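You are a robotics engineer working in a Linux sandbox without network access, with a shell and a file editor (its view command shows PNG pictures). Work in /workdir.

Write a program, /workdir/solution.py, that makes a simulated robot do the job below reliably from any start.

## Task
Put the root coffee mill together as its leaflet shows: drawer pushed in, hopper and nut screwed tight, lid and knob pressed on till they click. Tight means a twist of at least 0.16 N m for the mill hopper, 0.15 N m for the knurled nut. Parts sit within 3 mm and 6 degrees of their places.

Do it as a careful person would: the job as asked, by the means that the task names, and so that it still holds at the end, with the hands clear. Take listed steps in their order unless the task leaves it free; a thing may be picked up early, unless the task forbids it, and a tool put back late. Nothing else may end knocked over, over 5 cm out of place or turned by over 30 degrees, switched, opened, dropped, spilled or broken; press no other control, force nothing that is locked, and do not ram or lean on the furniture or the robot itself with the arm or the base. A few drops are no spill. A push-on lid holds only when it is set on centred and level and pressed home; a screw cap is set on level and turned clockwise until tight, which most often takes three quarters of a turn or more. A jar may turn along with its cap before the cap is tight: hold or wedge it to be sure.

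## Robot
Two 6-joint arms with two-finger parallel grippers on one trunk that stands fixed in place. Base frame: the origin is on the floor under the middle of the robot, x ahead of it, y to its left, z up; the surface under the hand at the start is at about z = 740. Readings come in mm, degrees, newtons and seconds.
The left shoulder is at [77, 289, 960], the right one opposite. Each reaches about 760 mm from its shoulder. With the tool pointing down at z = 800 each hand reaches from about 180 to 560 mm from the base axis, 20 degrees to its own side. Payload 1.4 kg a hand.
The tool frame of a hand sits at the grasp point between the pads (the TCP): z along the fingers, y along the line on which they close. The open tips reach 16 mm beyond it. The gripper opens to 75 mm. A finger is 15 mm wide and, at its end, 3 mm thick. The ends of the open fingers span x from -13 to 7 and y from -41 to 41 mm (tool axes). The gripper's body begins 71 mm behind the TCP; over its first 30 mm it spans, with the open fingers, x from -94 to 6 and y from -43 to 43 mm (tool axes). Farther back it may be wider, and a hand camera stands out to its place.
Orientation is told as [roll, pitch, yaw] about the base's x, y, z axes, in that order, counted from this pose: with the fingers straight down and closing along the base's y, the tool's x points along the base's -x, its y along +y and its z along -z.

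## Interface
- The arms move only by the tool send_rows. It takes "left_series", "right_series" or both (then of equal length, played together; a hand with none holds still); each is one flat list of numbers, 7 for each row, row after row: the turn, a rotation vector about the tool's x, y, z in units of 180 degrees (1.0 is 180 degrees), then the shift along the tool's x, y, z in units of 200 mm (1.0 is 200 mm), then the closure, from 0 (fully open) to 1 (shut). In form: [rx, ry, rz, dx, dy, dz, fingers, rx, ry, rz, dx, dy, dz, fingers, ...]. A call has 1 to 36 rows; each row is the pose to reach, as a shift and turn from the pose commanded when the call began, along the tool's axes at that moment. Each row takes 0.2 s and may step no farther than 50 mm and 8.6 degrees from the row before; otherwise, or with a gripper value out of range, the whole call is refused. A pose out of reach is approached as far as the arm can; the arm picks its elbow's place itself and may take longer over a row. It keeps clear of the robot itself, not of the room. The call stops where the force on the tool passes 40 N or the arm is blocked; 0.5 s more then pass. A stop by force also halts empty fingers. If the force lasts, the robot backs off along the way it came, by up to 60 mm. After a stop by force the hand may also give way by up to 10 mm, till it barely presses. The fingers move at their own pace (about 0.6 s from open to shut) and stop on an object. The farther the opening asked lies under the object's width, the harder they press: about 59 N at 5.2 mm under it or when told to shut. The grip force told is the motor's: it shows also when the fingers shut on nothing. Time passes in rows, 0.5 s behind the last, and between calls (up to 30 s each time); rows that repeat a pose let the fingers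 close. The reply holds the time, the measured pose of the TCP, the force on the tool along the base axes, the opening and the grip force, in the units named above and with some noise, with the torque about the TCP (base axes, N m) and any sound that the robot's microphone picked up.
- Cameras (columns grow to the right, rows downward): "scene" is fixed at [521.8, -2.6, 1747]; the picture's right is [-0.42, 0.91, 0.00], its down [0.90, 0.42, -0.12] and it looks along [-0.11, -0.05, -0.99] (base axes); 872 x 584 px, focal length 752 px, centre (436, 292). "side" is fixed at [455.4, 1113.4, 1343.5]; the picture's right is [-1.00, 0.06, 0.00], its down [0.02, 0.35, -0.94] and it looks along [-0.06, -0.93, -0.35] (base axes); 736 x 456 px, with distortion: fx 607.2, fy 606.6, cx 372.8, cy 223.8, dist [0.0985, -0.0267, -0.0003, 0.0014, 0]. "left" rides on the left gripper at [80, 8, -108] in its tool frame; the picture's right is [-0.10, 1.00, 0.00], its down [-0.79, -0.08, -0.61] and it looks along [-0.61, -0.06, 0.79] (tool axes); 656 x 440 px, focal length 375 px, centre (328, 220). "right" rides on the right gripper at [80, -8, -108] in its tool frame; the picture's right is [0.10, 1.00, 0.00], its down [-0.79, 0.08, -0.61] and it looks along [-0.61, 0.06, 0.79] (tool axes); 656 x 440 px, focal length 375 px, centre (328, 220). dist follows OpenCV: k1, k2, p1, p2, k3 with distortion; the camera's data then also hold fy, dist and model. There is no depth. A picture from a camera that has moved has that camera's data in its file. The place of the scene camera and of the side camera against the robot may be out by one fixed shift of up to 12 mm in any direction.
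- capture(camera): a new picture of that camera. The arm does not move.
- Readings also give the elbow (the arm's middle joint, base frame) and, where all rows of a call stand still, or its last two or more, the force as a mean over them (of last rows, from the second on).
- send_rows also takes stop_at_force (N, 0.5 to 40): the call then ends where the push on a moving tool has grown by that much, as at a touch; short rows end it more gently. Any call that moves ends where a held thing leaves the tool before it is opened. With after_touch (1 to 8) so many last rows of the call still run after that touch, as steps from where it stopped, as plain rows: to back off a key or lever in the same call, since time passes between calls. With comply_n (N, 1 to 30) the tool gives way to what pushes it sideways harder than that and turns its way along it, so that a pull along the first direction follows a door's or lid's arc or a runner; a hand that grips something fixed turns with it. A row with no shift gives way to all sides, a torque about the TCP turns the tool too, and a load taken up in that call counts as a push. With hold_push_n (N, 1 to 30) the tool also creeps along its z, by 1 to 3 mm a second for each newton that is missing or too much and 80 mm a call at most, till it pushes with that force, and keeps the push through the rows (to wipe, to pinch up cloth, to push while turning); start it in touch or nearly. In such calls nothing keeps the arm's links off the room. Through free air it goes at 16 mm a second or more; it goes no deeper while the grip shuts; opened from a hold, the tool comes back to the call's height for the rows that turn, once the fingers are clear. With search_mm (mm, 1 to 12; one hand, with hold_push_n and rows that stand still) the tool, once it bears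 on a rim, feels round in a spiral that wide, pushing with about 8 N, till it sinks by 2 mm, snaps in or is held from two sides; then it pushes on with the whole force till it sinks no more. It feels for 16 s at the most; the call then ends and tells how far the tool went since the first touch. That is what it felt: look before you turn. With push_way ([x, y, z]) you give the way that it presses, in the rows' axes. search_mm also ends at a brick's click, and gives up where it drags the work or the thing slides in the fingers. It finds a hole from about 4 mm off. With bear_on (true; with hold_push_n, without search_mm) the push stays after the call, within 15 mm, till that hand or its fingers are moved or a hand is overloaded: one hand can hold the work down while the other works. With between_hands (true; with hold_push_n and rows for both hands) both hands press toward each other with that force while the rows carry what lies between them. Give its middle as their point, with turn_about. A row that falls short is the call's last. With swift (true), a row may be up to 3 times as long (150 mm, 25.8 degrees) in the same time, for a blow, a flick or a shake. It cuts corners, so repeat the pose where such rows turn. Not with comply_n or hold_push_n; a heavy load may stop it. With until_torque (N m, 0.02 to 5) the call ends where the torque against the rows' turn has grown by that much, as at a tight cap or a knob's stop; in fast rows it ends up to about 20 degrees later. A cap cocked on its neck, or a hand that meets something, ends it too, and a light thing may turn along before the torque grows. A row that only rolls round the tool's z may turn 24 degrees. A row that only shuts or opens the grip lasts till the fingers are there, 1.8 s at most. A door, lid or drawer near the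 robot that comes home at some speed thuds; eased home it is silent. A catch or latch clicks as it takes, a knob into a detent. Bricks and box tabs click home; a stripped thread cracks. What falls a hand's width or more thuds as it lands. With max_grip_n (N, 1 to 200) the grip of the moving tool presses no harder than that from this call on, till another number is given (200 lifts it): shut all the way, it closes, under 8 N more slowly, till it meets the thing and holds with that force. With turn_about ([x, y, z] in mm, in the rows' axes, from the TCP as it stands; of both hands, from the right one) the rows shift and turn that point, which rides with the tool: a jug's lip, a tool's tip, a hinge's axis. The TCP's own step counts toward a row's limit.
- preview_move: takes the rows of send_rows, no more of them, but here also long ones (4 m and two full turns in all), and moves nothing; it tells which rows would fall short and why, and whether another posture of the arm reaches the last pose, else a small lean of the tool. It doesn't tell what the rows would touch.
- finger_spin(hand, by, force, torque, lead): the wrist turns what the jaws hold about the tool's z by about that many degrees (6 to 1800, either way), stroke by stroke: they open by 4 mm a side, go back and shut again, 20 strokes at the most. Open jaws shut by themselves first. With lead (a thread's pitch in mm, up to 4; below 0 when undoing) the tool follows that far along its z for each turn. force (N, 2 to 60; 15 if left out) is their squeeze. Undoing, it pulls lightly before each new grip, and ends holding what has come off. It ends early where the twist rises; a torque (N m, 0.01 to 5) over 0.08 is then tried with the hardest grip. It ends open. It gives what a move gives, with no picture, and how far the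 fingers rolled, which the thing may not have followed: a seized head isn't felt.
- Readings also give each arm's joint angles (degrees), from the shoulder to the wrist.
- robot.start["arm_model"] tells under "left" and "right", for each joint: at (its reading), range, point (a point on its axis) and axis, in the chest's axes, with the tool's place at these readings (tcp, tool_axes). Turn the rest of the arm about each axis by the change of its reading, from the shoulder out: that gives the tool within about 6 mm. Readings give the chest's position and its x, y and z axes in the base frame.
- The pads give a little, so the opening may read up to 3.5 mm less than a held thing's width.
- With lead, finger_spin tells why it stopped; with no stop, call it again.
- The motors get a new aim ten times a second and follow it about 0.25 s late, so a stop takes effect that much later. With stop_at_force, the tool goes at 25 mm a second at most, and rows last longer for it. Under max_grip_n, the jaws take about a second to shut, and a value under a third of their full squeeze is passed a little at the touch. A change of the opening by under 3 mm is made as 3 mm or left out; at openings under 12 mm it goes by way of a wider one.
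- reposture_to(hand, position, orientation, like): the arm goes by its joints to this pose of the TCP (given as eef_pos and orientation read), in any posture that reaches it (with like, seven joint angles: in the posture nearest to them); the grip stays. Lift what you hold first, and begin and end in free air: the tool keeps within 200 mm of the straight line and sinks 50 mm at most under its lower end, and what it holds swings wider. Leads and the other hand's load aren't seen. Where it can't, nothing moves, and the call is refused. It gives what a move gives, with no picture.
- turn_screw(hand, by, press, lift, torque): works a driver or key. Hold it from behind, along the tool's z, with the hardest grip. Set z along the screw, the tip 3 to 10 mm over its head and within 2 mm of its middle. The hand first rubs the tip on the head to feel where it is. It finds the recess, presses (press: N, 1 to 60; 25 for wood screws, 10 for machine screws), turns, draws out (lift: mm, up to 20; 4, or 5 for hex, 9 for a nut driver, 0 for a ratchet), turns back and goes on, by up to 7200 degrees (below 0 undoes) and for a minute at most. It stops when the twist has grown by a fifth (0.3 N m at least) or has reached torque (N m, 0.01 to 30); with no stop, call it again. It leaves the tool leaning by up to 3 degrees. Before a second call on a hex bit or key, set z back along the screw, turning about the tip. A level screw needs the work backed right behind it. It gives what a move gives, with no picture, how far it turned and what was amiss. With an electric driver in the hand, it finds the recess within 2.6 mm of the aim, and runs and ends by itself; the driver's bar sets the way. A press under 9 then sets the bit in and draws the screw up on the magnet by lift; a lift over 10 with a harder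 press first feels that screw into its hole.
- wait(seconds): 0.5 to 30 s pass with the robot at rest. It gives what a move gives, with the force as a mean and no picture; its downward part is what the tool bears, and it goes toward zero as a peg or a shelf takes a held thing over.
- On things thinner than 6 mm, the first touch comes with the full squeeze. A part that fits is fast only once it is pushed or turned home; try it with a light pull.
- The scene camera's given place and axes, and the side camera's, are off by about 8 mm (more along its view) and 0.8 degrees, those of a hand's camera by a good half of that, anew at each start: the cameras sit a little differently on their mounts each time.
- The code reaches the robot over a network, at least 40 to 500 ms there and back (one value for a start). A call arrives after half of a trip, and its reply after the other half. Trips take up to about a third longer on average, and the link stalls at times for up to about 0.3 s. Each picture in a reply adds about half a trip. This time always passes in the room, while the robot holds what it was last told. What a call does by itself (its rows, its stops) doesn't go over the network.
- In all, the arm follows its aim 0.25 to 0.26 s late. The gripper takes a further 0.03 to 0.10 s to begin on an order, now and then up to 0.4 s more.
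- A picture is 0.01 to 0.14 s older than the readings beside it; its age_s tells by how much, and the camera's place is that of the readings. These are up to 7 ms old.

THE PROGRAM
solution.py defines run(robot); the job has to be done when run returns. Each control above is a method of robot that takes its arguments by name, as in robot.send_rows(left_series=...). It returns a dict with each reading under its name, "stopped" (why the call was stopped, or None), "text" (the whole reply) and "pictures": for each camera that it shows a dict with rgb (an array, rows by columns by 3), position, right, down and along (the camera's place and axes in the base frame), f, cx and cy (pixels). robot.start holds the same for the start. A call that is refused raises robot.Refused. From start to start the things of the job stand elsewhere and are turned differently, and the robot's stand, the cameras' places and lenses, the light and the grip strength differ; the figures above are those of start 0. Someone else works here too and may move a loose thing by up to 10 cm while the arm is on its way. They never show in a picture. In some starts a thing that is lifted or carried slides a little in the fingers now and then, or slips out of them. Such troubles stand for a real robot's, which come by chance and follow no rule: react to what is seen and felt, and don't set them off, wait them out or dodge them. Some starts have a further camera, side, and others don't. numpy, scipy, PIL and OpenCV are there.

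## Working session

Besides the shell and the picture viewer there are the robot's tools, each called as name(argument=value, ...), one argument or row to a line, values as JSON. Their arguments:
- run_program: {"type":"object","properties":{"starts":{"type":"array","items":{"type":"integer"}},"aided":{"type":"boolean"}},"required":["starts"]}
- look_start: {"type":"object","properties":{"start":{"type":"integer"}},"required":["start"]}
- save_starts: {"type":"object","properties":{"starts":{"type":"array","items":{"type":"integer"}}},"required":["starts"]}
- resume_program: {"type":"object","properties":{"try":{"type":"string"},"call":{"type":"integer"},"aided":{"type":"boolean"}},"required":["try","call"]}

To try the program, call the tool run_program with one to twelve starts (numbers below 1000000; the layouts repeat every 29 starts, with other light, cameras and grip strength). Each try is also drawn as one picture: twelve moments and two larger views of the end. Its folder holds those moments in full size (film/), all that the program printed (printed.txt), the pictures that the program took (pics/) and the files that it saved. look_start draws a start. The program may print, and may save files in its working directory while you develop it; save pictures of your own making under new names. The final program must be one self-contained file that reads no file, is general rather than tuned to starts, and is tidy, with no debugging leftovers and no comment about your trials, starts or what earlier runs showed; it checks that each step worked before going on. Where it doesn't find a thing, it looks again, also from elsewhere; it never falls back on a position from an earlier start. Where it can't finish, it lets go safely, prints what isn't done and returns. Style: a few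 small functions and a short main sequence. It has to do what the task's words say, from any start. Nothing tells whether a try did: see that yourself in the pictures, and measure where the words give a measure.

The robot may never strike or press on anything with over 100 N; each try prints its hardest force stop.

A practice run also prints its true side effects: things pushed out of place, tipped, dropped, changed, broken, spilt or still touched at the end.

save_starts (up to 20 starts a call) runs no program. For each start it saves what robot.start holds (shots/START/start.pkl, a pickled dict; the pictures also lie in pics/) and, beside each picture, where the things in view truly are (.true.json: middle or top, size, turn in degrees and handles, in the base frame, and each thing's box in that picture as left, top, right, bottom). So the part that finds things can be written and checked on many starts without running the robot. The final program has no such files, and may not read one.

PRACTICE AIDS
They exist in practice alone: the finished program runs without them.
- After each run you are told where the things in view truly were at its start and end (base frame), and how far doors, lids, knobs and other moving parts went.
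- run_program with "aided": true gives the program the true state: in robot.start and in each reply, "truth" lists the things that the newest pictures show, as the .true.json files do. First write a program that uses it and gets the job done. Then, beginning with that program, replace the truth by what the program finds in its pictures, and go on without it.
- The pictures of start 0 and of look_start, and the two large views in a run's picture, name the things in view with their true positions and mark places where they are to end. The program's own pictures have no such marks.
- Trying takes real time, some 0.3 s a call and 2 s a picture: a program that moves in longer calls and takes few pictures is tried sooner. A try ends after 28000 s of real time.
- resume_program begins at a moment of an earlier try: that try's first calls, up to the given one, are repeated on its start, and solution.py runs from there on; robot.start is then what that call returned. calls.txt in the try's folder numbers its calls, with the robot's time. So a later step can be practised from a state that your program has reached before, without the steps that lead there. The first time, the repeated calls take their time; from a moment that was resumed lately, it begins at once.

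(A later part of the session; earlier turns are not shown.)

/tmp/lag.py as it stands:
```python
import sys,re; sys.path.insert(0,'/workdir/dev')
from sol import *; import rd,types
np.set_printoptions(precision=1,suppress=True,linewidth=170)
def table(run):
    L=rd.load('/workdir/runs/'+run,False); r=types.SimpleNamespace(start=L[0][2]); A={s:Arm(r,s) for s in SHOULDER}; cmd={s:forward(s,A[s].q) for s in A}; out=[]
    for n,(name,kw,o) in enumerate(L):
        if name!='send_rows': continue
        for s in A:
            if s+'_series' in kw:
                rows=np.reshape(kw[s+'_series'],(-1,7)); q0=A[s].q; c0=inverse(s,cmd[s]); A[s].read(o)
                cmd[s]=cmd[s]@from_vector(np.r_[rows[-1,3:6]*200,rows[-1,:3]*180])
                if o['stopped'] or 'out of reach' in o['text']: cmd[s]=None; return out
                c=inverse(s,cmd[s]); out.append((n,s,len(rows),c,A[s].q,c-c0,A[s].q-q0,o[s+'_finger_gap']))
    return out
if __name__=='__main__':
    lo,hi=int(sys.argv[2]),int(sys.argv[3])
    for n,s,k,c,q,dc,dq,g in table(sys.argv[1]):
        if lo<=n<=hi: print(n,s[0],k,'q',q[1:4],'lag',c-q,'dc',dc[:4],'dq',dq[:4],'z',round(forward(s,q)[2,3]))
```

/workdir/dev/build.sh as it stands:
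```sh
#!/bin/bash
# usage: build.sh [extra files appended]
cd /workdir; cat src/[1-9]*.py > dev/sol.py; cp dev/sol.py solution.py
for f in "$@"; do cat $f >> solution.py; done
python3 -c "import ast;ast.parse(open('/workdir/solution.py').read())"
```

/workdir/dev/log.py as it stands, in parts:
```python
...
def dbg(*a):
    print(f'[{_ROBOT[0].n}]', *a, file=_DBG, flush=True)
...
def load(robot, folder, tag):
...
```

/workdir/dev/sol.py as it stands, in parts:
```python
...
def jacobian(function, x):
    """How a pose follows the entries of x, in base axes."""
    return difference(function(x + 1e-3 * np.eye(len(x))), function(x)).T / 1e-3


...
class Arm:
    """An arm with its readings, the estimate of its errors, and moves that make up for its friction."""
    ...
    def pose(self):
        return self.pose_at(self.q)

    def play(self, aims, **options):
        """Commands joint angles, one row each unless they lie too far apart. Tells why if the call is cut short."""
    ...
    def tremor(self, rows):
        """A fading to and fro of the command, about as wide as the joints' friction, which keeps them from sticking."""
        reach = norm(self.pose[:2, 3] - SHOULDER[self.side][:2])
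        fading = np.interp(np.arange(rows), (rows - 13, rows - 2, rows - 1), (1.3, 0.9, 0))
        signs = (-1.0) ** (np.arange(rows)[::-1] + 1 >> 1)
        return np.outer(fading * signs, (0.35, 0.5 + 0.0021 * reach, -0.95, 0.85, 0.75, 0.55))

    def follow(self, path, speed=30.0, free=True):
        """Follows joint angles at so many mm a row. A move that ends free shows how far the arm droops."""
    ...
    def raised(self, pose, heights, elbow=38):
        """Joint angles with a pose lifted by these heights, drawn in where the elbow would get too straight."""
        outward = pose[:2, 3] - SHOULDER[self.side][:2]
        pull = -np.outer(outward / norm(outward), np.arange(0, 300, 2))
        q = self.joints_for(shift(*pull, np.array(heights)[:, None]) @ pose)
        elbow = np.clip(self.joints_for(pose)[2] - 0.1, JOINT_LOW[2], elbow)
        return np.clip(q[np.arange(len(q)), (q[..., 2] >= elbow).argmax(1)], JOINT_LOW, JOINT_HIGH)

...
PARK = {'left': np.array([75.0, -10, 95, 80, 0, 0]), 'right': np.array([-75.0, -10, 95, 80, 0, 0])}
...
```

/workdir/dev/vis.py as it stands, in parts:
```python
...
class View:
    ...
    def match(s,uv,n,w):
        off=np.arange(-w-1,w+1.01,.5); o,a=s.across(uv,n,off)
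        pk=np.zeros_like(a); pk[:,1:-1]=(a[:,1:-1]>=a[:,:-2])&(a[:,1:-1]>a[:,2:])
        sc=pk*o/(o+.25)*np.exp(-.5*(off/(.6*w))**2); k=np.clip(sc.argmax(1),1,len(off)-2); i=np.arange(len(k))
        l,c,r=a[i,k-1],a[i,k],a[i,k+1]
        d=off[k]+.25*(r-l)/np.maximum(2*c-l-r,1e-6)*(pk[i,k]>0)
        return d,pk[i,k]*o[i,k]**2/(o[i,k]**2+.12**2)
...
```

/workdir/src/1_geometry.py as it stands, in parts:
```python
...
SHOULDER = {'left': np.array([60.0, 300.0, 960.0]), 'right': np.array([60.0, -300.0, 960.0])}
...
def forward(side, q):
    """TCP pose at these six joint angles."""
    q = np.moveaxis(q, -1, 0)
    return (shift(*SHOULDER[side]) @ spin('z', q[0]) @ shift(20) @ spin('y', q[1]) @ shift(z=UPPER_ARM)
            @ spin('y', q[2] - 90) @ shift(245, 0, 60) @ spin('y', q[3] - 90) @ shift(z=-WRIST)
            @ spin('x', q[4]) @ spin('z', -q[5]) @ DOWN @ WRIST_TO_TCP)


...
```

```bash
cd /workdir; cat > /tmp/lag3.py <<'E'
import sys,re,glob,pickle; sys.path.insert(0,'/tmp')
from lag import *
np.set_printoptions(precision=2)
A=[]
for p in sorted(glob.glob('/workdir/runs/02[68]_*')):
    run=p.split('/')[-1]; free={int(m.group(1)):'contact' not in l for l in open(p+'/dbg.txt') for m in [re.match(r'\[(\d+)\]\s+follow',l)] if m}
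    T=table(run)
    for s in SHOULDER:
        S=[t for t in T if t[1]==s]; E=[]
        for a,b in zip(S,S[1:]):
            if free.get(a[0]) and free.get(b[0]) and abs(b[5]).max()<4:
                e=(b[3]-b[4])-(a[3]-a[4]); J=jacobian(lambda x:forward(s,x),b[4])[:3]; E.append(np.r_[e,J@e,b[4],b[5],a[3]-a[4],b[2],a[2]])
        if len(E)>6: E=np.array(E); A.append(E); print(run,s[0],len(E),E[:,:9].std(0)/2**.5,'elbow',E[:,11].mean().round())
A=np.vstack(A); print(np.corrcoef(A[:,1:4].T))
for lo,hi in ((20,35),(35,45),(45,60),(60,90),(90,170)):
    m=(A[:,11]>lo)&(A[:,11]<=hi); print(lo,hi,m.sum(),A[m,:9].std(0)/2**.5)
for j in (1,2,3): print(j,'corr with dc',np.corrcoef(A[:,j],A[:,15+j])[0,1].round(2),'with prev lag',np.corrcoef(A[:,j],A[:,21+j])[0,1].round(2))
E
OMP_NUM_THREADS=1 python3 /tmp/lag3.py; python3 - <<'E'
import sys; sys.path.insert(0,'/workdir/dev'); import rd
L=rd.load('/workdir/runs/026_start1',False)
for n in (133,135,137,139,141): print(n,L[n][2]['t'],L[n][2]['left_joint angles'],L[n][2]['left_contact_force'],L[n][2]['left_eef_pos'])
print(L[135][2]['text'][:300])
E
```

```text
026_start0 r 13 [0.03 0.09 0.21 0.17 0.06 0.08 0.52 0.34 0.91] elbow 77.0
026_start1 l 25 [0.07 0.18 0.51 0.27 0.07 0.14 1.15 0.89 2.51] elbow 65.0
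026_start1 r 15 [0.04 0.42 0.54 0.36 0.09 0.08 1.18 0.7  3.26] elbow 56.0
026_start4 r 9 [0.05 0.15 0.34 0.2  0.08 0.04 0.56 0.7  1.33] elbow 56.0
026_start6 r 20 [0.04 0.11 0.23 0.15 0.04 0.07 0.65 0.37 1.2 ] elbow 73.0
028_start12 l 7 [0.04 0.1  0.14 0.15 0.07 0.06 0.6  0.47 1.1 ] elbow 72.0
028_start12 r 11 [0.03 0.15 0.41 0.19 0.06 0.06 1.47 0.57 1.97] elbow 66.0
028_start2 l 11 [0.07 0.14 0.48 0.19 0.08 0.1  2.08 0.61 2.02] elbow 65.0
028_start3 r 7 [0.04 0.08 0.09 0.14 0.09 0.04 0.82 0.58 0.77] elbow 90.0
[[ 1.   -0.38  0.18]
 [-0.38  1.   -0.8 ]
 [ 0.18 -0.8   1.  ]]
20 35 0 [nan nan nan nan nan nan nan nan nan]
35 45 9 [0.05 0.32 0.5  0.34 0.09 0.08 0.94 0.75 2.77]
45 60 44 [0.04 0.24 0.46 0.25 0.07 0.09 0.96 0.7  2.45]
60 90 48 [0.06 0.13 0.35 0.19 0.07 0.09 1.33 0.58 1.68]
90 170 17 [0.05 0.09 0.14 0.15 0.07 0.09 0.85 0.37 0.61]
1 corr with dc -0.26 with prev lag -0.54
2 corr with dc -0.39 with prev lag -0.74
3 corr with dc -0.07 with prev lag -0.42
133 434.9 [30.5, 46.9, 0.0, 68.2, 35.1, 88.7, 0.6] [-0.8, 0.1, -1.8] [524.1, 21.5, 860.3]
135 439.7 [30.6, 46.8, 0.0, 67.6, 35.2, 88.6, 0.3] [-0.6, 0.3, -1.5] [526.3, 19.3, 865.2]
137 444.0 [30.8, 46.7, 0.0, 68.6, 35.0, 89.0, 0.6] [-2.4, 1.2, -1.2] [522.0, 20.6, 859.8]
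139 448.8 [30.6, 46.1, 0.0, 68.7, 34.4, 88.7, 0.2] [2.2, -1.5, 0.0] [525.5, 19.5, 865.8]
141 453.2 [30.9, 46.4, 0.0, 68.3, 35.6, 89.0, 0.5] [-3.6, 2.2, -1.6] [521.5, 20.0, 863.6]
t: 439.7
left_eef_pos: [526.3, 19.3, 865.2]
left_orientation: [-1.5, -30.4, -30.2]
left_contact_force: [-0.6, 0.3, -1.5]
left_ft_torque: [-0.01, -0.03, 0.03]
left_finger_gap: 36.7
left_grip_force: 57.1
left_joint angles: [30.6, 46.8, 0.0, 67.6, 35.2, 88.6, 0.3]
left_elbow: [243.2, 192.1, 1140.9]
rig
numpy/_core/_methods.py:222: RuntimeWarning: Degrees of freedom <= 0 for slice
  ret = _var(a, axis=axis, dtype=dtype, out=out, ddof=ddof,
numpy/_core/_methods.py:180: RuntimeWarning: invalid value encountered in divide
  arrmean = um.true_divide(arrmean, div, out=arrmean,
numpy/_core/_methods.py:211: RuntimeWarning: invalid value encountered in divide
  ret = um.true_divide(
```

```bash
cd /workdir; cat > dev/trem.py <<'E'

def _run(robot):
    np.set_printoptions(precision=2); rnd = np.random.default_rng(0); a = Arm(robot, 'left')
    a.follow([a.raised(a.pose, [1070 - a.pose[2, 3]])[0], PARK['left']], speed=40)
    def variant(k):
        base = a.tremor(13)[0] / 1.3; base = abs(base) * (1, 1, -1, 1, 1, 1)
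        rows, hi, lo, half, scale = [(13, 1.3, .9, 2, 1), (13, 1.3, .9, 2, 1.25), (13, 1.3, .9, 2, np.array([1, 1, 1.4, 1, 1, 1])), (21, 1.5, .7, 2, 1), (19, 1.3, .9, 3, 1), (13, 1.3, .9, 2, np.array([1, 1, -1, 1, 1, 1])), (13, 1.3, .9, 2, .8)][k]
        fading = np.interp(np.arange(rows), (0, rows - 2, rows - 1), (hi, lo, 0))
        signs = (-1.0) ** ((np.arange(rows)[::-1] + half - 1) // half)
        return np.outer(fading * signs, base * scale)
    for q in ([75, 48, 45, 55, 0, 0], [75, 45, 68, 35, 0, 0], [75, 20, 105, 50, 0, 0]):
        q = np.array(q, float); a.follow([q], speed=40); H = []
        for s in (1, -1, 1, -1):
            d = s * np.array([1, 1, -1, 1, 1, 1]) * 2.5; a.play(np.linspace(a.command, q - d, 4)[1:]); a.play(np.linspace(q - d, q, 9)[1:]); H.append(s * (a.command - a.q) * (1, 1, -1, 1, 1, 1))
        dbg('z', a.pose[2, 3].round(), 'band', np.mean(H, 0), 'amp', abs(a.tremor(13)[0] / 1.3))
        J = jacobian(lambda x: forward('left', x), q)[:3]
        for k in range(7):
            E = []
            for t in range(7):
                d = rnd.choice([-1, 1], 6) * 2.0; T = variant(k); a.play(np.vstack([np.linspace(a.command, q - d, 3)[1:], np.linspace(q - d, q, 4)[1:], q + T])); E.append(a.command - a.q)
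            E = np.array(E); dbg(k, 'mean', E.mean(0)[1:4], 'std', E.std(0), (E @ J.T).std(0))
E
dev/build.sh dev/log.py dev/trem.py
```

```text
(no output)
```

run_program(
  starts=[1,2],
)

```text
start 1: the program ran to its end; ended at 757 s after 175 calls; force stops 0; side effects: none; picture: runs/029_start1/film.png
truly, at the start (base frame, mm): mill drawer middle [339.0, 186.0, 758.0], turned -129.0 degrees; burr spindle middle [550.0, -151.0, 794.0], turned -86.0 degrees; ring burr middle [532.0, 205.0, 748.0], turned -170.0 degrees; spacer ring middle [426.0, -133.0, 744.0], turned 165.0 degrees; mill crank middle [390.0, -3.0, 753.0], turned 105.0 degrees; mill hopper middle [639.0, -28.0, 765.0], turned 43.0 degrees; hopper lid middle [307.0, -96.0, 749.0], turned 22.0 degrees; knurled nut middle [455.0, 136.0, 748.0], turned 28.0 degrees; crank knob middle [598.0, 131.0, 754.0], turned -83.0 degrees; leaf drying tray middle [362.0, -420.0, 751.0], turned -90.0 degrees; flower drying tray middle [362.0, -570.0, 751.0], turned -90.0 degrees; roof peg middle [497.0, -439.0, 760.0], turned -90.0 degrees; roof peg middle [497.0, -391.0, 760.0], turned -90.0 degrees; peg block middle [497.0, -415.0, 751.0], turned -90.0 degrees; root coffee carton middle [347.0, 390.0, 750.0], turned 7.0 degrees; root drying tray middle [517.0, -550.0, 751.0], turned -90.0 degrees
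truly, at the end (base frame, mm): mill drawer middle [339.0, 186.0, 758.0], turned -129.0 degrees; burr spindle middle [550.0, -151.0, 794.0], turned -86.0 degrees; ring burr middle [532.0, 205.0, 748.0], turned -170.0 degrees; spacer ring middle [426.0, -133.0, 744.0], turned 165.0 degrees; mill crank middle [390.0, -3.0, 753.0], turned 105.0 degrees; mill hopper middle [639.0, -28.0, 765.0], turned 43.0 degrees; hopper lid middle [307.0, -96.0, 749.0], turned 22.0 degrees; knurled nut middle [455.0, 136.0, 748.0], turned 28.0 degrees; crank knob middle [598.0, 131.0, 754.0], turned -83.0 degrees; yellow mailer right front ear middle [321.0, 571.0, 741.0], turned to -0.0 degrees (shut 90.0, open 0.0); yellow mailer front wall middle [320.0, 690.0, 741.0], turned to 0.0 degrees (shut 90.0, open 0.0); leaf drying tray middle [362.0, -420.0, 751.0], turned -90.0 degrees; yellow mailer right outer wall middle [405.0, 561.0, 741.0], turned to -0.0 degrees (shut 90.0, open 0.0); flower drying tray middle [362.0, -570.0, 751.0], turned -90.0 degrees; yellow mailer right wall top middle [405.0, 527.0, 741.0], turned to 0.0 degrees (shut 90.0, open 0.0); yellow mailer left front ear middle [321.0, 809.0, 741.0], turned to -0.0 degrees (shut 90.0, open 0.0)
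truly, parts that move: yellow mailer front wall turns from 90 (shut) to 0 (open) degrees: 0 at the start, 0 to 0 on the way, 0 at the end; yellow mailer right front ear turns from 90 (shut) to 0 (open) degrees: -0 at the start, -0 to -0 on the way, -0 at the end; yellow mailer right outer wall turns from 90 (shut) to 0 (open) degrees: -0 at the start, -0 to -0 on the way, -0 at the end; yellow mailer right wall top turns from 90 (shut) to 0 (open) degrees: 0 at the start, 0 to 0 on the way, 0 at the end; yellow mailer right inner wall turns from 90 (shut) to 0 (open) degrees: 0 at the start, 0 to 0 on the way, 0 at the end; yellow mailer left front ear turns from 90 (shut) to 0 (open) degrees: -0 at the start, -0 to -0 on the way, -0 at the end

start 2: the program ran to its end; ended at 812 s after 175 calls; force stops 0; side effects: none; picture: runs/029_start2/film.png
truly, at the start (base frame, mm): mill drawer middle [594.0, 237.0, 758.0], turned 114.0 degrees; burr spindle middle [535.0, -161.0, 794.0], turned -94.0 degrees; ring burr middle [461.0, 129.0, 748.0], turned 80.0 degrees; spacer ring middle [599.0, -144.0, 744.0], turned -40.0 degrees; mill crank middle [433.0, -212.0, 753.0], turned 153.0 degrees; mill hopper middle [379.0, 152.0, 765.0], turned 7.0 degrees; hopper lid middle [359.0, 22.0, 749.0], turned 76.0 degrees; knurled nut middle [571.0, 118.0, 748.0], turned 138.0 degrees; crank knob middle [390.0, -68.0, 754.0], turned 150.0 degrees; root coffee carton middle [347.0, 390.0, 750.0], turned 7.0 degrees; yellow mailer right front ear middle [322.0, 571.0, 741.0], turned to -0.0 degrees (shut 90.0, open 0.0); yellow mailer right inner wall middle [405.0, 494.0, 741.0], turned to 0.0 degrees (shut 90.0, open 0.0); yellow mailer right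 wall top middle [405.0, 527.0, 741.0], turned to 0.0 degrees (shut 90.0, open 0.0); yellow mailer right outer wall middle [405.0, 561.0, 741.0], turned to -0.0 degrees (shut 90.0, open 0.0); yellow mailer front wall middle [321.0, 690.0, 741.0], turned to 0.0 degrees (shut 90.0, open 0.0); wrapped soap middle [492.0, 395.0, 749.0], turned -5.0 degrees
truly, at the end (base frame, mm): mill drawer middle [594.0, 237.0, 758.0], turned 114.0 degrees; burr spindle middle [535.0, -161.0, 794.0], turned -94.0 degrees; ring burr middle [461.0, 129.0, 748.0], turned 80.0 degrees; spacer ring middle [599.0, -144.0, 744.0], turned -40.0 degrees; mill crank middle [433.0, -212.0, 753.0], turned 153.0 degrees; mill hopper middle [379.0, 152.0, 765.0], turned 7.0 degrees; hopper lid middle [359.0, 22.0, 749.0], turned 76.0 degrees; knurled nut middle [571.0, 118.0, 748.0], turned 138.0 degrees; crank knob middle [390.0, -68.0, 754.0], turned 150.0 degrees; yellow mailer right front ear middle [322.0, 571.0, 741.0], turned to -0.0 degrees (shut 90.0, open 0.0); yellow mailer front wall middle [321.0, 690.0, 741.0], turned to 0.0 degrees (shut 90.0, open 0.0); yellow mailer left front ear middle [322.0, 809.0, 741.0], turned to -0.0 degrees (shut 90.0, open 0.0); yellow mailer right outer wall middle [405.0, 561.0, 741.0], turned to -0.0 degrees (shut 90.0, open 0.0); yellow mailer middle [405.0, 690.0, 741.0], turned -90.0 degrees; yellow mailer right wall top middle [405.0, 527.0, 741.0], turned to 0.0 degrees (shut 90.0, open 0.0); yellow mailer right inner wall middle [405.0, 494.0, 741.0], turned to 0.0 degrees (shut 90.0, open 0.0)
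truly, parts that move: yellow mailer right front ear turns from 90 (shut) to 0 (open) degrees: -0 at the start, -0 to -0 on the way, -0 at the end; yellow mailer right inner wall turns from 90 (shut) to 0 (open) degrees: 0 at the start, 0 to 0 on the way, 0 at the end; yellow mailer right wall top turns from 90 (shut) to 0 (open) degrees: 0 at the start, 0 to 0 on the way, 0 at the end; yellow mailer right outer wall turns from 90 (shut) to 0 (open) degrees: -0 at the start, -0 to -0 on the way, -0 at the end; yellow mailer front wall turns from 90 (shut) to 0 (open) degrees: 0 at the start, 0 to 0 on the way, 0 at the end; yellow mailer left front ear turns from 90 (shut) to 0 (open) degrees: -0 at the start, -0 to -0 on the way, -0 at the end; yellow mailer left outer wall turns from 90 (shut) to 0 (open) degrees: -0 at the start, -0 to -0 on the way, -0 at the end; yellow mailer left back ear turns from 90 (shut) to 0 (open) degrees: 0 at the start, 0 to 0 on the way, 0 at the end
```

```bash
cd /workdir; grep -hv follow runs/029_start1/dbg.txt runs/029_start2/dbg.txt | cut -d' ' -f2- | sed 's/  */ /g'
```

```text
z 949.0 band [0.12 0.93 0.59 0.94 0.67 0.42] amp [0.35 1.66 0.95 0.85 0.75 0.55]
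0 mean [-0.02 -0.96 0.34] std [0.09 0.19 0.57 0.33 0.07 0.07] [0.81 0.57 2.01]
1 mean [-0.22 -0.64 0.24] std [0.06 0.36 0.54 0.27 0.12 0.14] [0.46 0.77 1.14]
2 mean [-0.09 -1.13 0.38] std [0.08 0.29 0.83 0.32 0.09 0.11] [0.65 1.47 3. ]
3 mean [-0.11 -0.47 0.07] std [0.05 0.14 0.25 0.14 0.13 0.05] [0.35 0.62 1.61]
4 mean [-0.34 -0.19 0.06] std [0.04 0.24 0.22 0.13 0.13 0.08] [0.5 0.79 1.74]
5 mean [-0.18 0.14 0.1 ] std [0.07 0.24 0.62 0.36 0.08 0.09] [0.96 1.49 2.72]
6 mean [-0.18 -0.36 0.08] std [0.06 0.1 0.27 0.17 0.12 0.1 ] [0.32 0.44 0.92]
z 872.0 band [0.23 0.84 0.76 0.88 0.63 0.48] amp [0.35 1.64 0.95 0.85 0.75 0.55]
0 mean [-0.2 -0.45 0.05] std [0.08 0.11 0.47 0.22 0.05 0.07] [0.51 1.38 2.46]
1 mean [-0.14 -0.28 0.1 ] std [0.09 0.26 0.43 0.28 0.1 0.12] [0.71 0.91 1.18]
2 mean [-0.18 -0.6 0.07] std [0.06 0.18 0.2 0.09 0.09 0.09] [0.26 0.87 2.01]
3 mean [-0.12 -0.27 0.03] std [0.04 0.17 0.32 0.23 0.06 0.07] [0.38 0.85 1.24]
4 mean [-0.23 -0.35 0.04] std [0.05 0.15 0.24 0.2 0.06 0.07] [0.5 0.39 0.96]
5 mean [ 0.09 -0.45 0.29] std [0.1 0.16 0.33 0.14 0.05 0.06] [0.94 1.62 2.8 ]
6 mean [-0.1 -0.29 0.04] std [0.04 0.07 0.24 0.13 0.12 0.07] [0.38 1.03 1.29]
z 869.0 band [0.31 1.1 0.7 0.45 0.62 0.42] amp [0.35 1.17 0.95 0.85 0.75 0.55]
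0 mean [-0.07 -0.29 0.07] std [0.07 0.14 0.19 0.2 0.08 0.1 ] [0.46 0.46 0.89]
1 mean [-0.01 -0.42 0.21] std [0.09 0.11 0.25 0.11 0.08 0.07] [0.66 0.91 0.56]
2 mean [-0.11 -0.47 0.14] std [0.11 0.12 0.19 0.13 0.04 0.08] [0.5 0.83 1.26]
3 mean [-0.03 -0.3 0.01] std [0.06 0.11 0.18 0.11 0.07 0.17] [0.34 0.71 1.02]
4 mean [-0.13 -0.23 0.14] std [0.08 0.18 0.14 0.09 0.16 0.1 ] [0.67 0.39 0.52]
5 mean [-0.06 -0.24 0.09] std [0.08 0.09 0.3 0.22 0.05 0.05] [0.38 1.15 0.87]
6 mean [ 0.06 -0.36 0.09] std [0.06 0.25 0.19 0.19 0.09 0.04] [0.52 0.6 1.91]
t=757 END cpu 1 wall 312
z 942.0 band [0.32 0.98 1.19 1.11 0.7 0.5 ] amp [0.35 1.66 0.95 0.85 0.75 0.55]
0 mean [-0.33 -0.66 0.07] std [0.08 0.1 0.5 0.22 0.09 0.07] [0.88 0.79 3.04]
1 mean [-0.22 -0.54 0.09] std [0.07 0.33 0.52 0.24 0.12 0.09] [0.72 0.94 0.9 ]
2 mean [-0.34 -0.38 -0.02] std [0.06 0.15 0.35 0.15 0.08 0.08] [0.78 0.54 2.53]
3 mean [-0.16 -0.38 0.04] std [0.06 0.21 0.71 0.3 0.04 0.05] [0.72 1.26 3.55]
4 mean [-0.36 -0.02 -0.14] std [0.06 0.41 0.54 0.31 0.11 0.09] [0.47 0.53 2.4 ]
5 mean [-0.09 0.29 -0.01] std [0.07 0.28 0.53 0.32 0.08 0.1 ] [0.97 0.84 2.63]
6 mean [-0.32 -0.59 0.06] std [0.09 0.19 0.32 0.13 0.06 0.08] [0.73 0.63 1.7 ]
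z 870.0 band [0.32 1. 1.13 1.07 0.69 0.47] amp [0.35 1.64 0.95 0.85 0.75 0.55]
0 mean [-0.29 -0.55 0.11] std [0.04 0.12 0.26 0.22 0.07 0.07] [0.53 0.62 0.74]
1 mean [-0.24 -0.29 -0.05] std [0.06 0.14 0.34 0.19 0.1 0.14] [0.35 0.93 1.6 ]
2 mean [-0.34 -0.35 -0.03] std [0.05 0.08 0.23 0.22 0.05 0.05] [0.53 0.95 1.39]
3 mean [-0.38 -0.34 -0.02] std [0.03 0.26 0.23 0.12 0.05 0.07] [0.3 0.84 2.42]
4 mean [-0.15 -0.45 0.06] std [0.07 0.21 0.44 0.19 0.12 0.06] [0.53 1.26 1.36]
5 mean [-0.26 0.08 -0.07] std [0.08 0.2 0.32 0.13 0.08 0.08] [0.85 1.23 2.41]
6 mean [-0.07 -0.08 -0.15] std [0.07 0.13 0.34 0.21 0.11 0.05] [0.87 0.81 1.01]
z 872.0 band [0.39 1.13 0.88 0.74 0.65 0.67] amp [0.35 1.18 0.95 0.85 0.75 0.55]
0 mean [-0.12 -0.22 0.04] std [0.09 0.16 0.12 0.15 0.08 0.11] [0.48 0.33 0.95]
1 mean [-0.2 -0.25 -0.03] std [0.04 0.12 0.19 0.15 0.07 0.09] [0.22 0.37 0.56]
2 mean [-0.21 -0.55 0.08] std [0.09 0.12 0.21 0.11 0.09 0.09] [0.49 1.02 0.92]
3 mean [-0.15 -0.03 -0.19] std [0.05 0.16 0.06 0.03 0.05 0.09] [0.34 0.24 0.74]
4 mean [-0.18 -0.3 0.15] std [0.06 0.15 0.12 0.18 0.04 0.1 ] [0.34 0.32 1.12]
5 mean [-0.09 0.04 -0.14] std [0.1 0.14 0.28 0.16 0.07 0.16] [0.72 1.35 0.73]
6 mean [-0.08 -0.22 0.01] std [0.1 0.24 0.16 0.09 0.07 0.07] [0.57 0.58 1.02]
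t=811 END cpu 1 wall 327
```

```bash
cd /workdir; cat > dev/trem.py <<'E'

def _run(robot):
    np.set_printoptions(precision=2); rnd = np.random.default_rng(1); a = Arm(robot, 'right'); base = np.array([.35, 1.2, -.95, .9, .72, .52])
    a.follow([a.raised(a.pose, [1070 - a.pose[2, 3]])[0], PARK['right']], speed=40)
    def variant(k):
        if k == 0: return a.tremor(13)
        if k == 1: return 0.8 * a.tremor(13)
        if k == 5: return np.outer([-1.5, -1.5, -1.5, -.8, -.1, .4, .8, 1, 1], base * (1, 1, -1, 1, 1, 1))
        if k == 6: return np.outer([-1.5, -1.5, -1.5, -.8, -.1, .4, .8, 1, 1], base)
        rows, hi, lo, half = [(17, 1.4, .6, 2), (19, 1.4, .7, 3), (13, 1.3, .8, 2)][k - 2]
        fading = np.interp(np.arange(rows), (0, rows - 2, rows - 1), (hi, lo, 0))
        return np.outer(fading * (-1.0) ** ((np.arange(rows)[::-1] + half - 1) // half), base)
    for q in ([-75, 48, 45, 55, 0, 0], [-75, 42, 68, 35, 0, 0]):
        q0 = np.array(q, float); a.follow([q0], speed=40); J = jacobian(lambda x: forward('right', x), q0)[:3]
        for k in range(7):
            E = []
            for t in range(9):
                q = q0 + rnd.uniform(-.5, .5, 6); d = rnd.choice([-1, 1], 6) * rnd.uniform(0.5, 2); a.play(np.vstack([np.linspace(a.command, q - d, 3)[1:], np.linspace(q - d, q, 3)[1:], q + variant(k)])); E.append(a.command - a.q - variant(k)[-1])
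            E = np.array(E); dbg(k, *np.r_[E.std(0)[1:4], (E @ J.T).std(0)].round(2))
E
dev/build.sh dev/log.py dev/trem.py
```

```text
(no output)
```

run_program(
  starts=[1,2,4],
)

```text
start 1: the program ran to its end; ended at 531 s after 129 calls; force stops 0; side effects: none; picture: runs/030_start1/film.png
truly, at the start (base frame, mm): mill drawer middle [339.0, 186.0, 758.0], turned -129.0 degrees; burr spindle middle [550.0, -151.0, 794.0], turned -86.0 degrees; ring burr middle [532.0, 205.0, 748.0], turned -170.0 degrees; spacer ring middle [426.0, -133.0, 744.0], turned 165.0 degrees; mill crank middle [390.0, -3.0, 753.0], turned 105.0 degrees; mill hopper middle [639.0, -28.0, 765.0], turned 43.0 degrees; hopper lid middle [307.0, -96.0, 749.0], turned 22.0 degrees; knurled nut middle [455.0, 136.0, 748.0], turned 28.0 degrees; crank knob middle [598.0, 131.0, 754.0], turned -83.0 degrees; leaf drying tray middle [362.0, -420.0, 751.0], turned -90.0 degrees; flower drying tray middle [362.0, -570.0, 751.0], turned -90.0 degrees; roof peg middle [497.0, -439.0, 760.0], turned -90.0 degrees; roof peg middle [497.0, -391.0, 760.0], turned -90.0 degrees; peg block middle [497.0, -415.0, 751.0], turned -90.0 degrees; root coffee carton middle [347.0, 390.0, 750.0], turned 7.0 degrees; root drying tray middle [517.0, -550.0, 751.0], turned -90.0 degrees
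truly, at the end (base frame, mm): mill drawer middle [339.0, 186.0, 758.0], turned -129.0 degrees; burr spindle middle [550.0, -151.0, 794.0], turned -86.0 degrees; ring burr middle [532.0, 205.0, 748.0], turned -170.0 degrees; spacer ring middle [426.0, -133.0, 744.0], turned 165.0 degrees; mill crank middle [390.0, -3.0, 753.0], turned 105.0 degrees; mill hopper middle [639.0, -28.0, 765.0], turned 43.0 degrees; hopper lid middle [307.0, -96.0, 749.0], turned 22.0 degrees; knurled nut middle [455.0, 136.0, 748.0], turned 28.0 degrees; crank knob middle [598.0, 131.0, 754.0], turned -83.0 degrees; safe roof middle [372.0, -955.0, 757.0], turned -90.0 degrees; root coffee carton middle [347.0, 390.0, 750.0], turned 7.0 degrees; mesh screen middle [557.0, -931.0, 799.0], turned 0.0 degrees; wrapped soap middle [492.0, 395.0, 749.0], turned -5.0 degrees; yellow mailer right inner wall middle [405.0, 494.0, 741.0], turned to 0.0 degrees (shut 90.0, open 0.0); root drying tray middle [517.0, -550.0, 751.0], turned -90.0 degrees; leaf drying tray middle [362.0, -420.0, 751.0], turned -90.0 degrees
truly, parts that move: yellow mailer right inner wall turns from 90 (shut) to 0 (open) degrees: 0 at the start, 0 to 0 on the way, 0 at the end; yellow mailer right wall top turns from 90 (shut) to 0 (open) degrees: 0 at the start, 0 to 0 on the way, 0 at the end

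start 2: the program ran to its end; ended at 571 s after 129 calls; force stops 0; side effects: none; picture: runs/030_start2/film.png
truly, at the start (base frame, mm): mill drawer middle [594.0, 237.0, 758.0], turned 114.0 degrees; burr spindle middle [535.0, -161.0, 794.0], turned -94.0 degrees; ring burr middle [461.0, 129.0, 748.0], turned 80.0 degrees; spacer ring middle [599.0, -144.0, 744.0], turned -40.0 degrees; mill crank middle [433.0, -212.0, 753.0], turned 153.0 degrees; mill hopper middle [379.0, 152.0, 765.0], turned 7.0 degrees; hopper lid middle [359.0, 22.0, 749.0], turned 76.0 degrees; knurled nut middle [571.0, 118.0, 748.0], turned 138.0 degrees; crank knob middle [390.0, -68.0, 754.0], turned 150.0 degrees; root coffee carton middle [347.0, 390.0, 750.0], turned 7.0 degrees; yellow mailer right front ear middle [322.0, 571.0, 741.0], turned to -0.0 degrees (shut 90.0, open 0.0); yellow mailer right inner wall middle [405.0, 494.0, 741.0], turned to 0.0 degrees (shut 90.0, open 0.0); yellow mailer right wall top middle [405.0, 527.0, 741.0], turned to 0.0 degrees (shut 90.0, open 0.0); yellow mailer right outer wall middle [405.0, 561.0, 741.0], turned to -0.0 degrees (shut 90.0, open 0.0); yellow mailer front wall middle [321.0, 690.0, 741.0], turned to 0.0 degrees (shut 90.0, open 0.0); wrapped soap middle [492.0, 395.0, 749.0], turned -5.0 degrees
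truly, at the end (base frame, mm): mill drawer middle [594.0, 237.0, 758.0], turned 114.0 degrees; burr spindle middle [535.0, -161.0, 794.0], turned -94.0 degrees; ring burr middle [461.0, 129.0, 748.0], turned 80.0 degrees; spacer ring middle [599.0, -144.0, 744.0], turned -40.0 degrees; mill crank middle [433.0, -212.0, 753.0], turned 153.0 degrees; mill hopper middle [379.0, 152.0, 765.0], turned 7.0 degrees; hopper lid middle [359.0, 22.0, 749.0], turned 76.0 degrees; knurled nut middle [571.0, 118.0, 748.0], turned 138.0 degrees; crank knob middle [390.0, -68.0, 754.0], turned 150.0 degrees; safe roof middle [372.0, -955.0, 757.0], turned -90.0 degrees; root coffee carton middle [347.0, 390.0, 750.0], turned 7.0 degrees; yellow mailer right front ear middle [322.0, 571.0, 741.0], turned to -0.0 degrees (shut 90.0, open 0.0); yellow mailer right inner wall middle [405.0, 494.0, 741.0], turned to 0.0 degrees (shut 90.0, open 0.0); yellow mailer right wall top middle [405.0, 527.0, 741.0], turned to 0.0 degrees (shut 90.0, open 0.0); yellow mailer right outer wall middle [405.0, 561.0, 741.0], turned to -0.0 degrees (shut 90.0, open 0.0); flower drying tray middle [362.0, -570.0, 751.0], turned -90.0 degrees
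truly, parts that move: yellow mailer right front ear turns from 90 (shut) to 0 (open) degrees: -0 at the start, -0 to -0 on the way, -0 at the end; yellow mailer right inner wall turns from 90 (shut) to 0 (open) degrees: 0 at the start, 0 to 0 on the way, 0 at the end; yellow mailer right wall top turns from 90 (shut) to 0 (open) degrees: 0 at the start, 0 to 0 on the way, 0 at the end; yellow mailer right outer wall turns from 90 (shut) to 0 (open) degrees: -0 at the start, -0 to -0 on the way, -0 at the end; yellow mailer front wall turns from 90 (shut) to 0 (open) degrees: 0 at the start, 0 to 0 on the way, 0 at the end

start 4: the program ran to its end; ended at 524 s after 129 calls; force stops 0; side effects: none; picture: runs/030_start4/film.png
truly, at the start (base frame, mm): mill drawer middle [367.0, 100.0, 758.0], turned -112.0 degrees; burr spindle middle [627.0, -8.0, 794.0], turned -101.0 degrees; ring burr middle [543.0, -199.0, 748.0], turned -101.0 degrees; spacer ring middle [298.0, -69.0, 744.0], turned -39.0 degrees; mill crank middle [378.0, -26.0, 753.0], turned 68.0 degrees; mill hopper middle [631.0, 213.0, 765.0], turned 12.0 degrees; hopper lid middle [467.0, -107.0, 749.0], turned 59.0 degrees; knurled nut middle [505.0, 319.0, 748.0], turned 173.0 degrees; crank knob middle [494.0, 232.0, 754.0], turned 141.0 degrees; leaf drying tray middle [362.0, -320.0, 751.0], turned -90.0 degrees; roof peg middle [497.0, -291.0, 760.0], turned -90.0 degrees; peg block middle [497.0, -315.0, 751.0], turned -90.0 degrees; roof peg middle [497.0, -339.0, 760.0], turned -90.0 degrees; spindle block middle [627.0, -8.0, 748.0], turned -101.0 degrees; root coffee carton middle [347.0, 490.0, 750.0], turned 7.0 degrees
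truly, at the end (base frame, mm): mill drawer middle [367.0, 100.0, 758.0], turned -112.0 degrees; burr spindle middle [627.0, -8.0, 794.0], turned -101.0 degrees; ring burr middle [543.0, -199.0, 748.0], turned -101.0 degrees; spacer ring middle [298.0, -69.0, 744.0], turned -39.0 degrees; mill crank middle [378.0, -26.0, 753.0], turned 68.0 degrees; mill hopper middle [631.0, 213.0, 765.0], turned 12.0 degrees; hopper lid middle [467.0, -107.0, 749.0], turned 59.0 degrees; knurled nut middle [505.0, 319.0, 748.0], turned 173.0 degrees; crank knob middle [494.0, 232.0, 754.0], turned 141.0 degrees; safe roof middle [372.0, -855.0, 757.0], turned -90.0 degrees; mesh screen middle [557.0, -831.0, 799.0], turned 0.0 degrees; flower drying tray middle [362.0, -470.0, 751.0], turned -90.0 degrees; spindle block middle [627.0, -8.0, 748.0], turned -101.0 degrees; root coffee carton middle [347.0, 490.0, 750.0], turned 7.0 degrees
```

```bash
cd /workdir; python3 - <<'E'
import numpy as np,glob
np.set_printoptions(precision=2,suppress=True)
R=np.array([[list(map(float,l.split()[2:])) for l in open(p) if 'follow' not in l and 'END' not in l] for p in sorted(glob.glob('runs/030*/dbg.txt'))]).reshape(-1,7,6)
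print(np.sqrt((R**2).mean(0))); print(R[:,:,5].T)
E
```

```text
[[0.23 0.42 0.27 0.65 0.79 1.96]
 [0.2  0.38 0.25 0.9  0.81 2.09]
 [0.19 0.38 0.2  0.51 0.82 2.56]
 [0.21 0.38 0.19 0.51 0.77 2.65]
 [0.24 0.36 0.2  0.64 0.83 2.84]
 [0.26 0.47 0.26 1.05 1.01 2.62]
 [0.25 0.42 0.29 0.93 0.68 2.19]]
[[2.05 1.62 2.51 2.1  2.08 1.1 ]
 [1.44 2.57 2.33 1.9  2.38 1.66]
 [2.84 1.76 3.21 2.07 3.31 1.64]
 [3.4  2.85 3.07 1.87 2.27 2.06]
 [2.29 3.53 3.07 2.45 2.54 2.97]
 [3.52 1.83 3.35 2.95 1.94 1.38]
 [2.58 2.28 1.87 1.67 2.33 2.26]]
```

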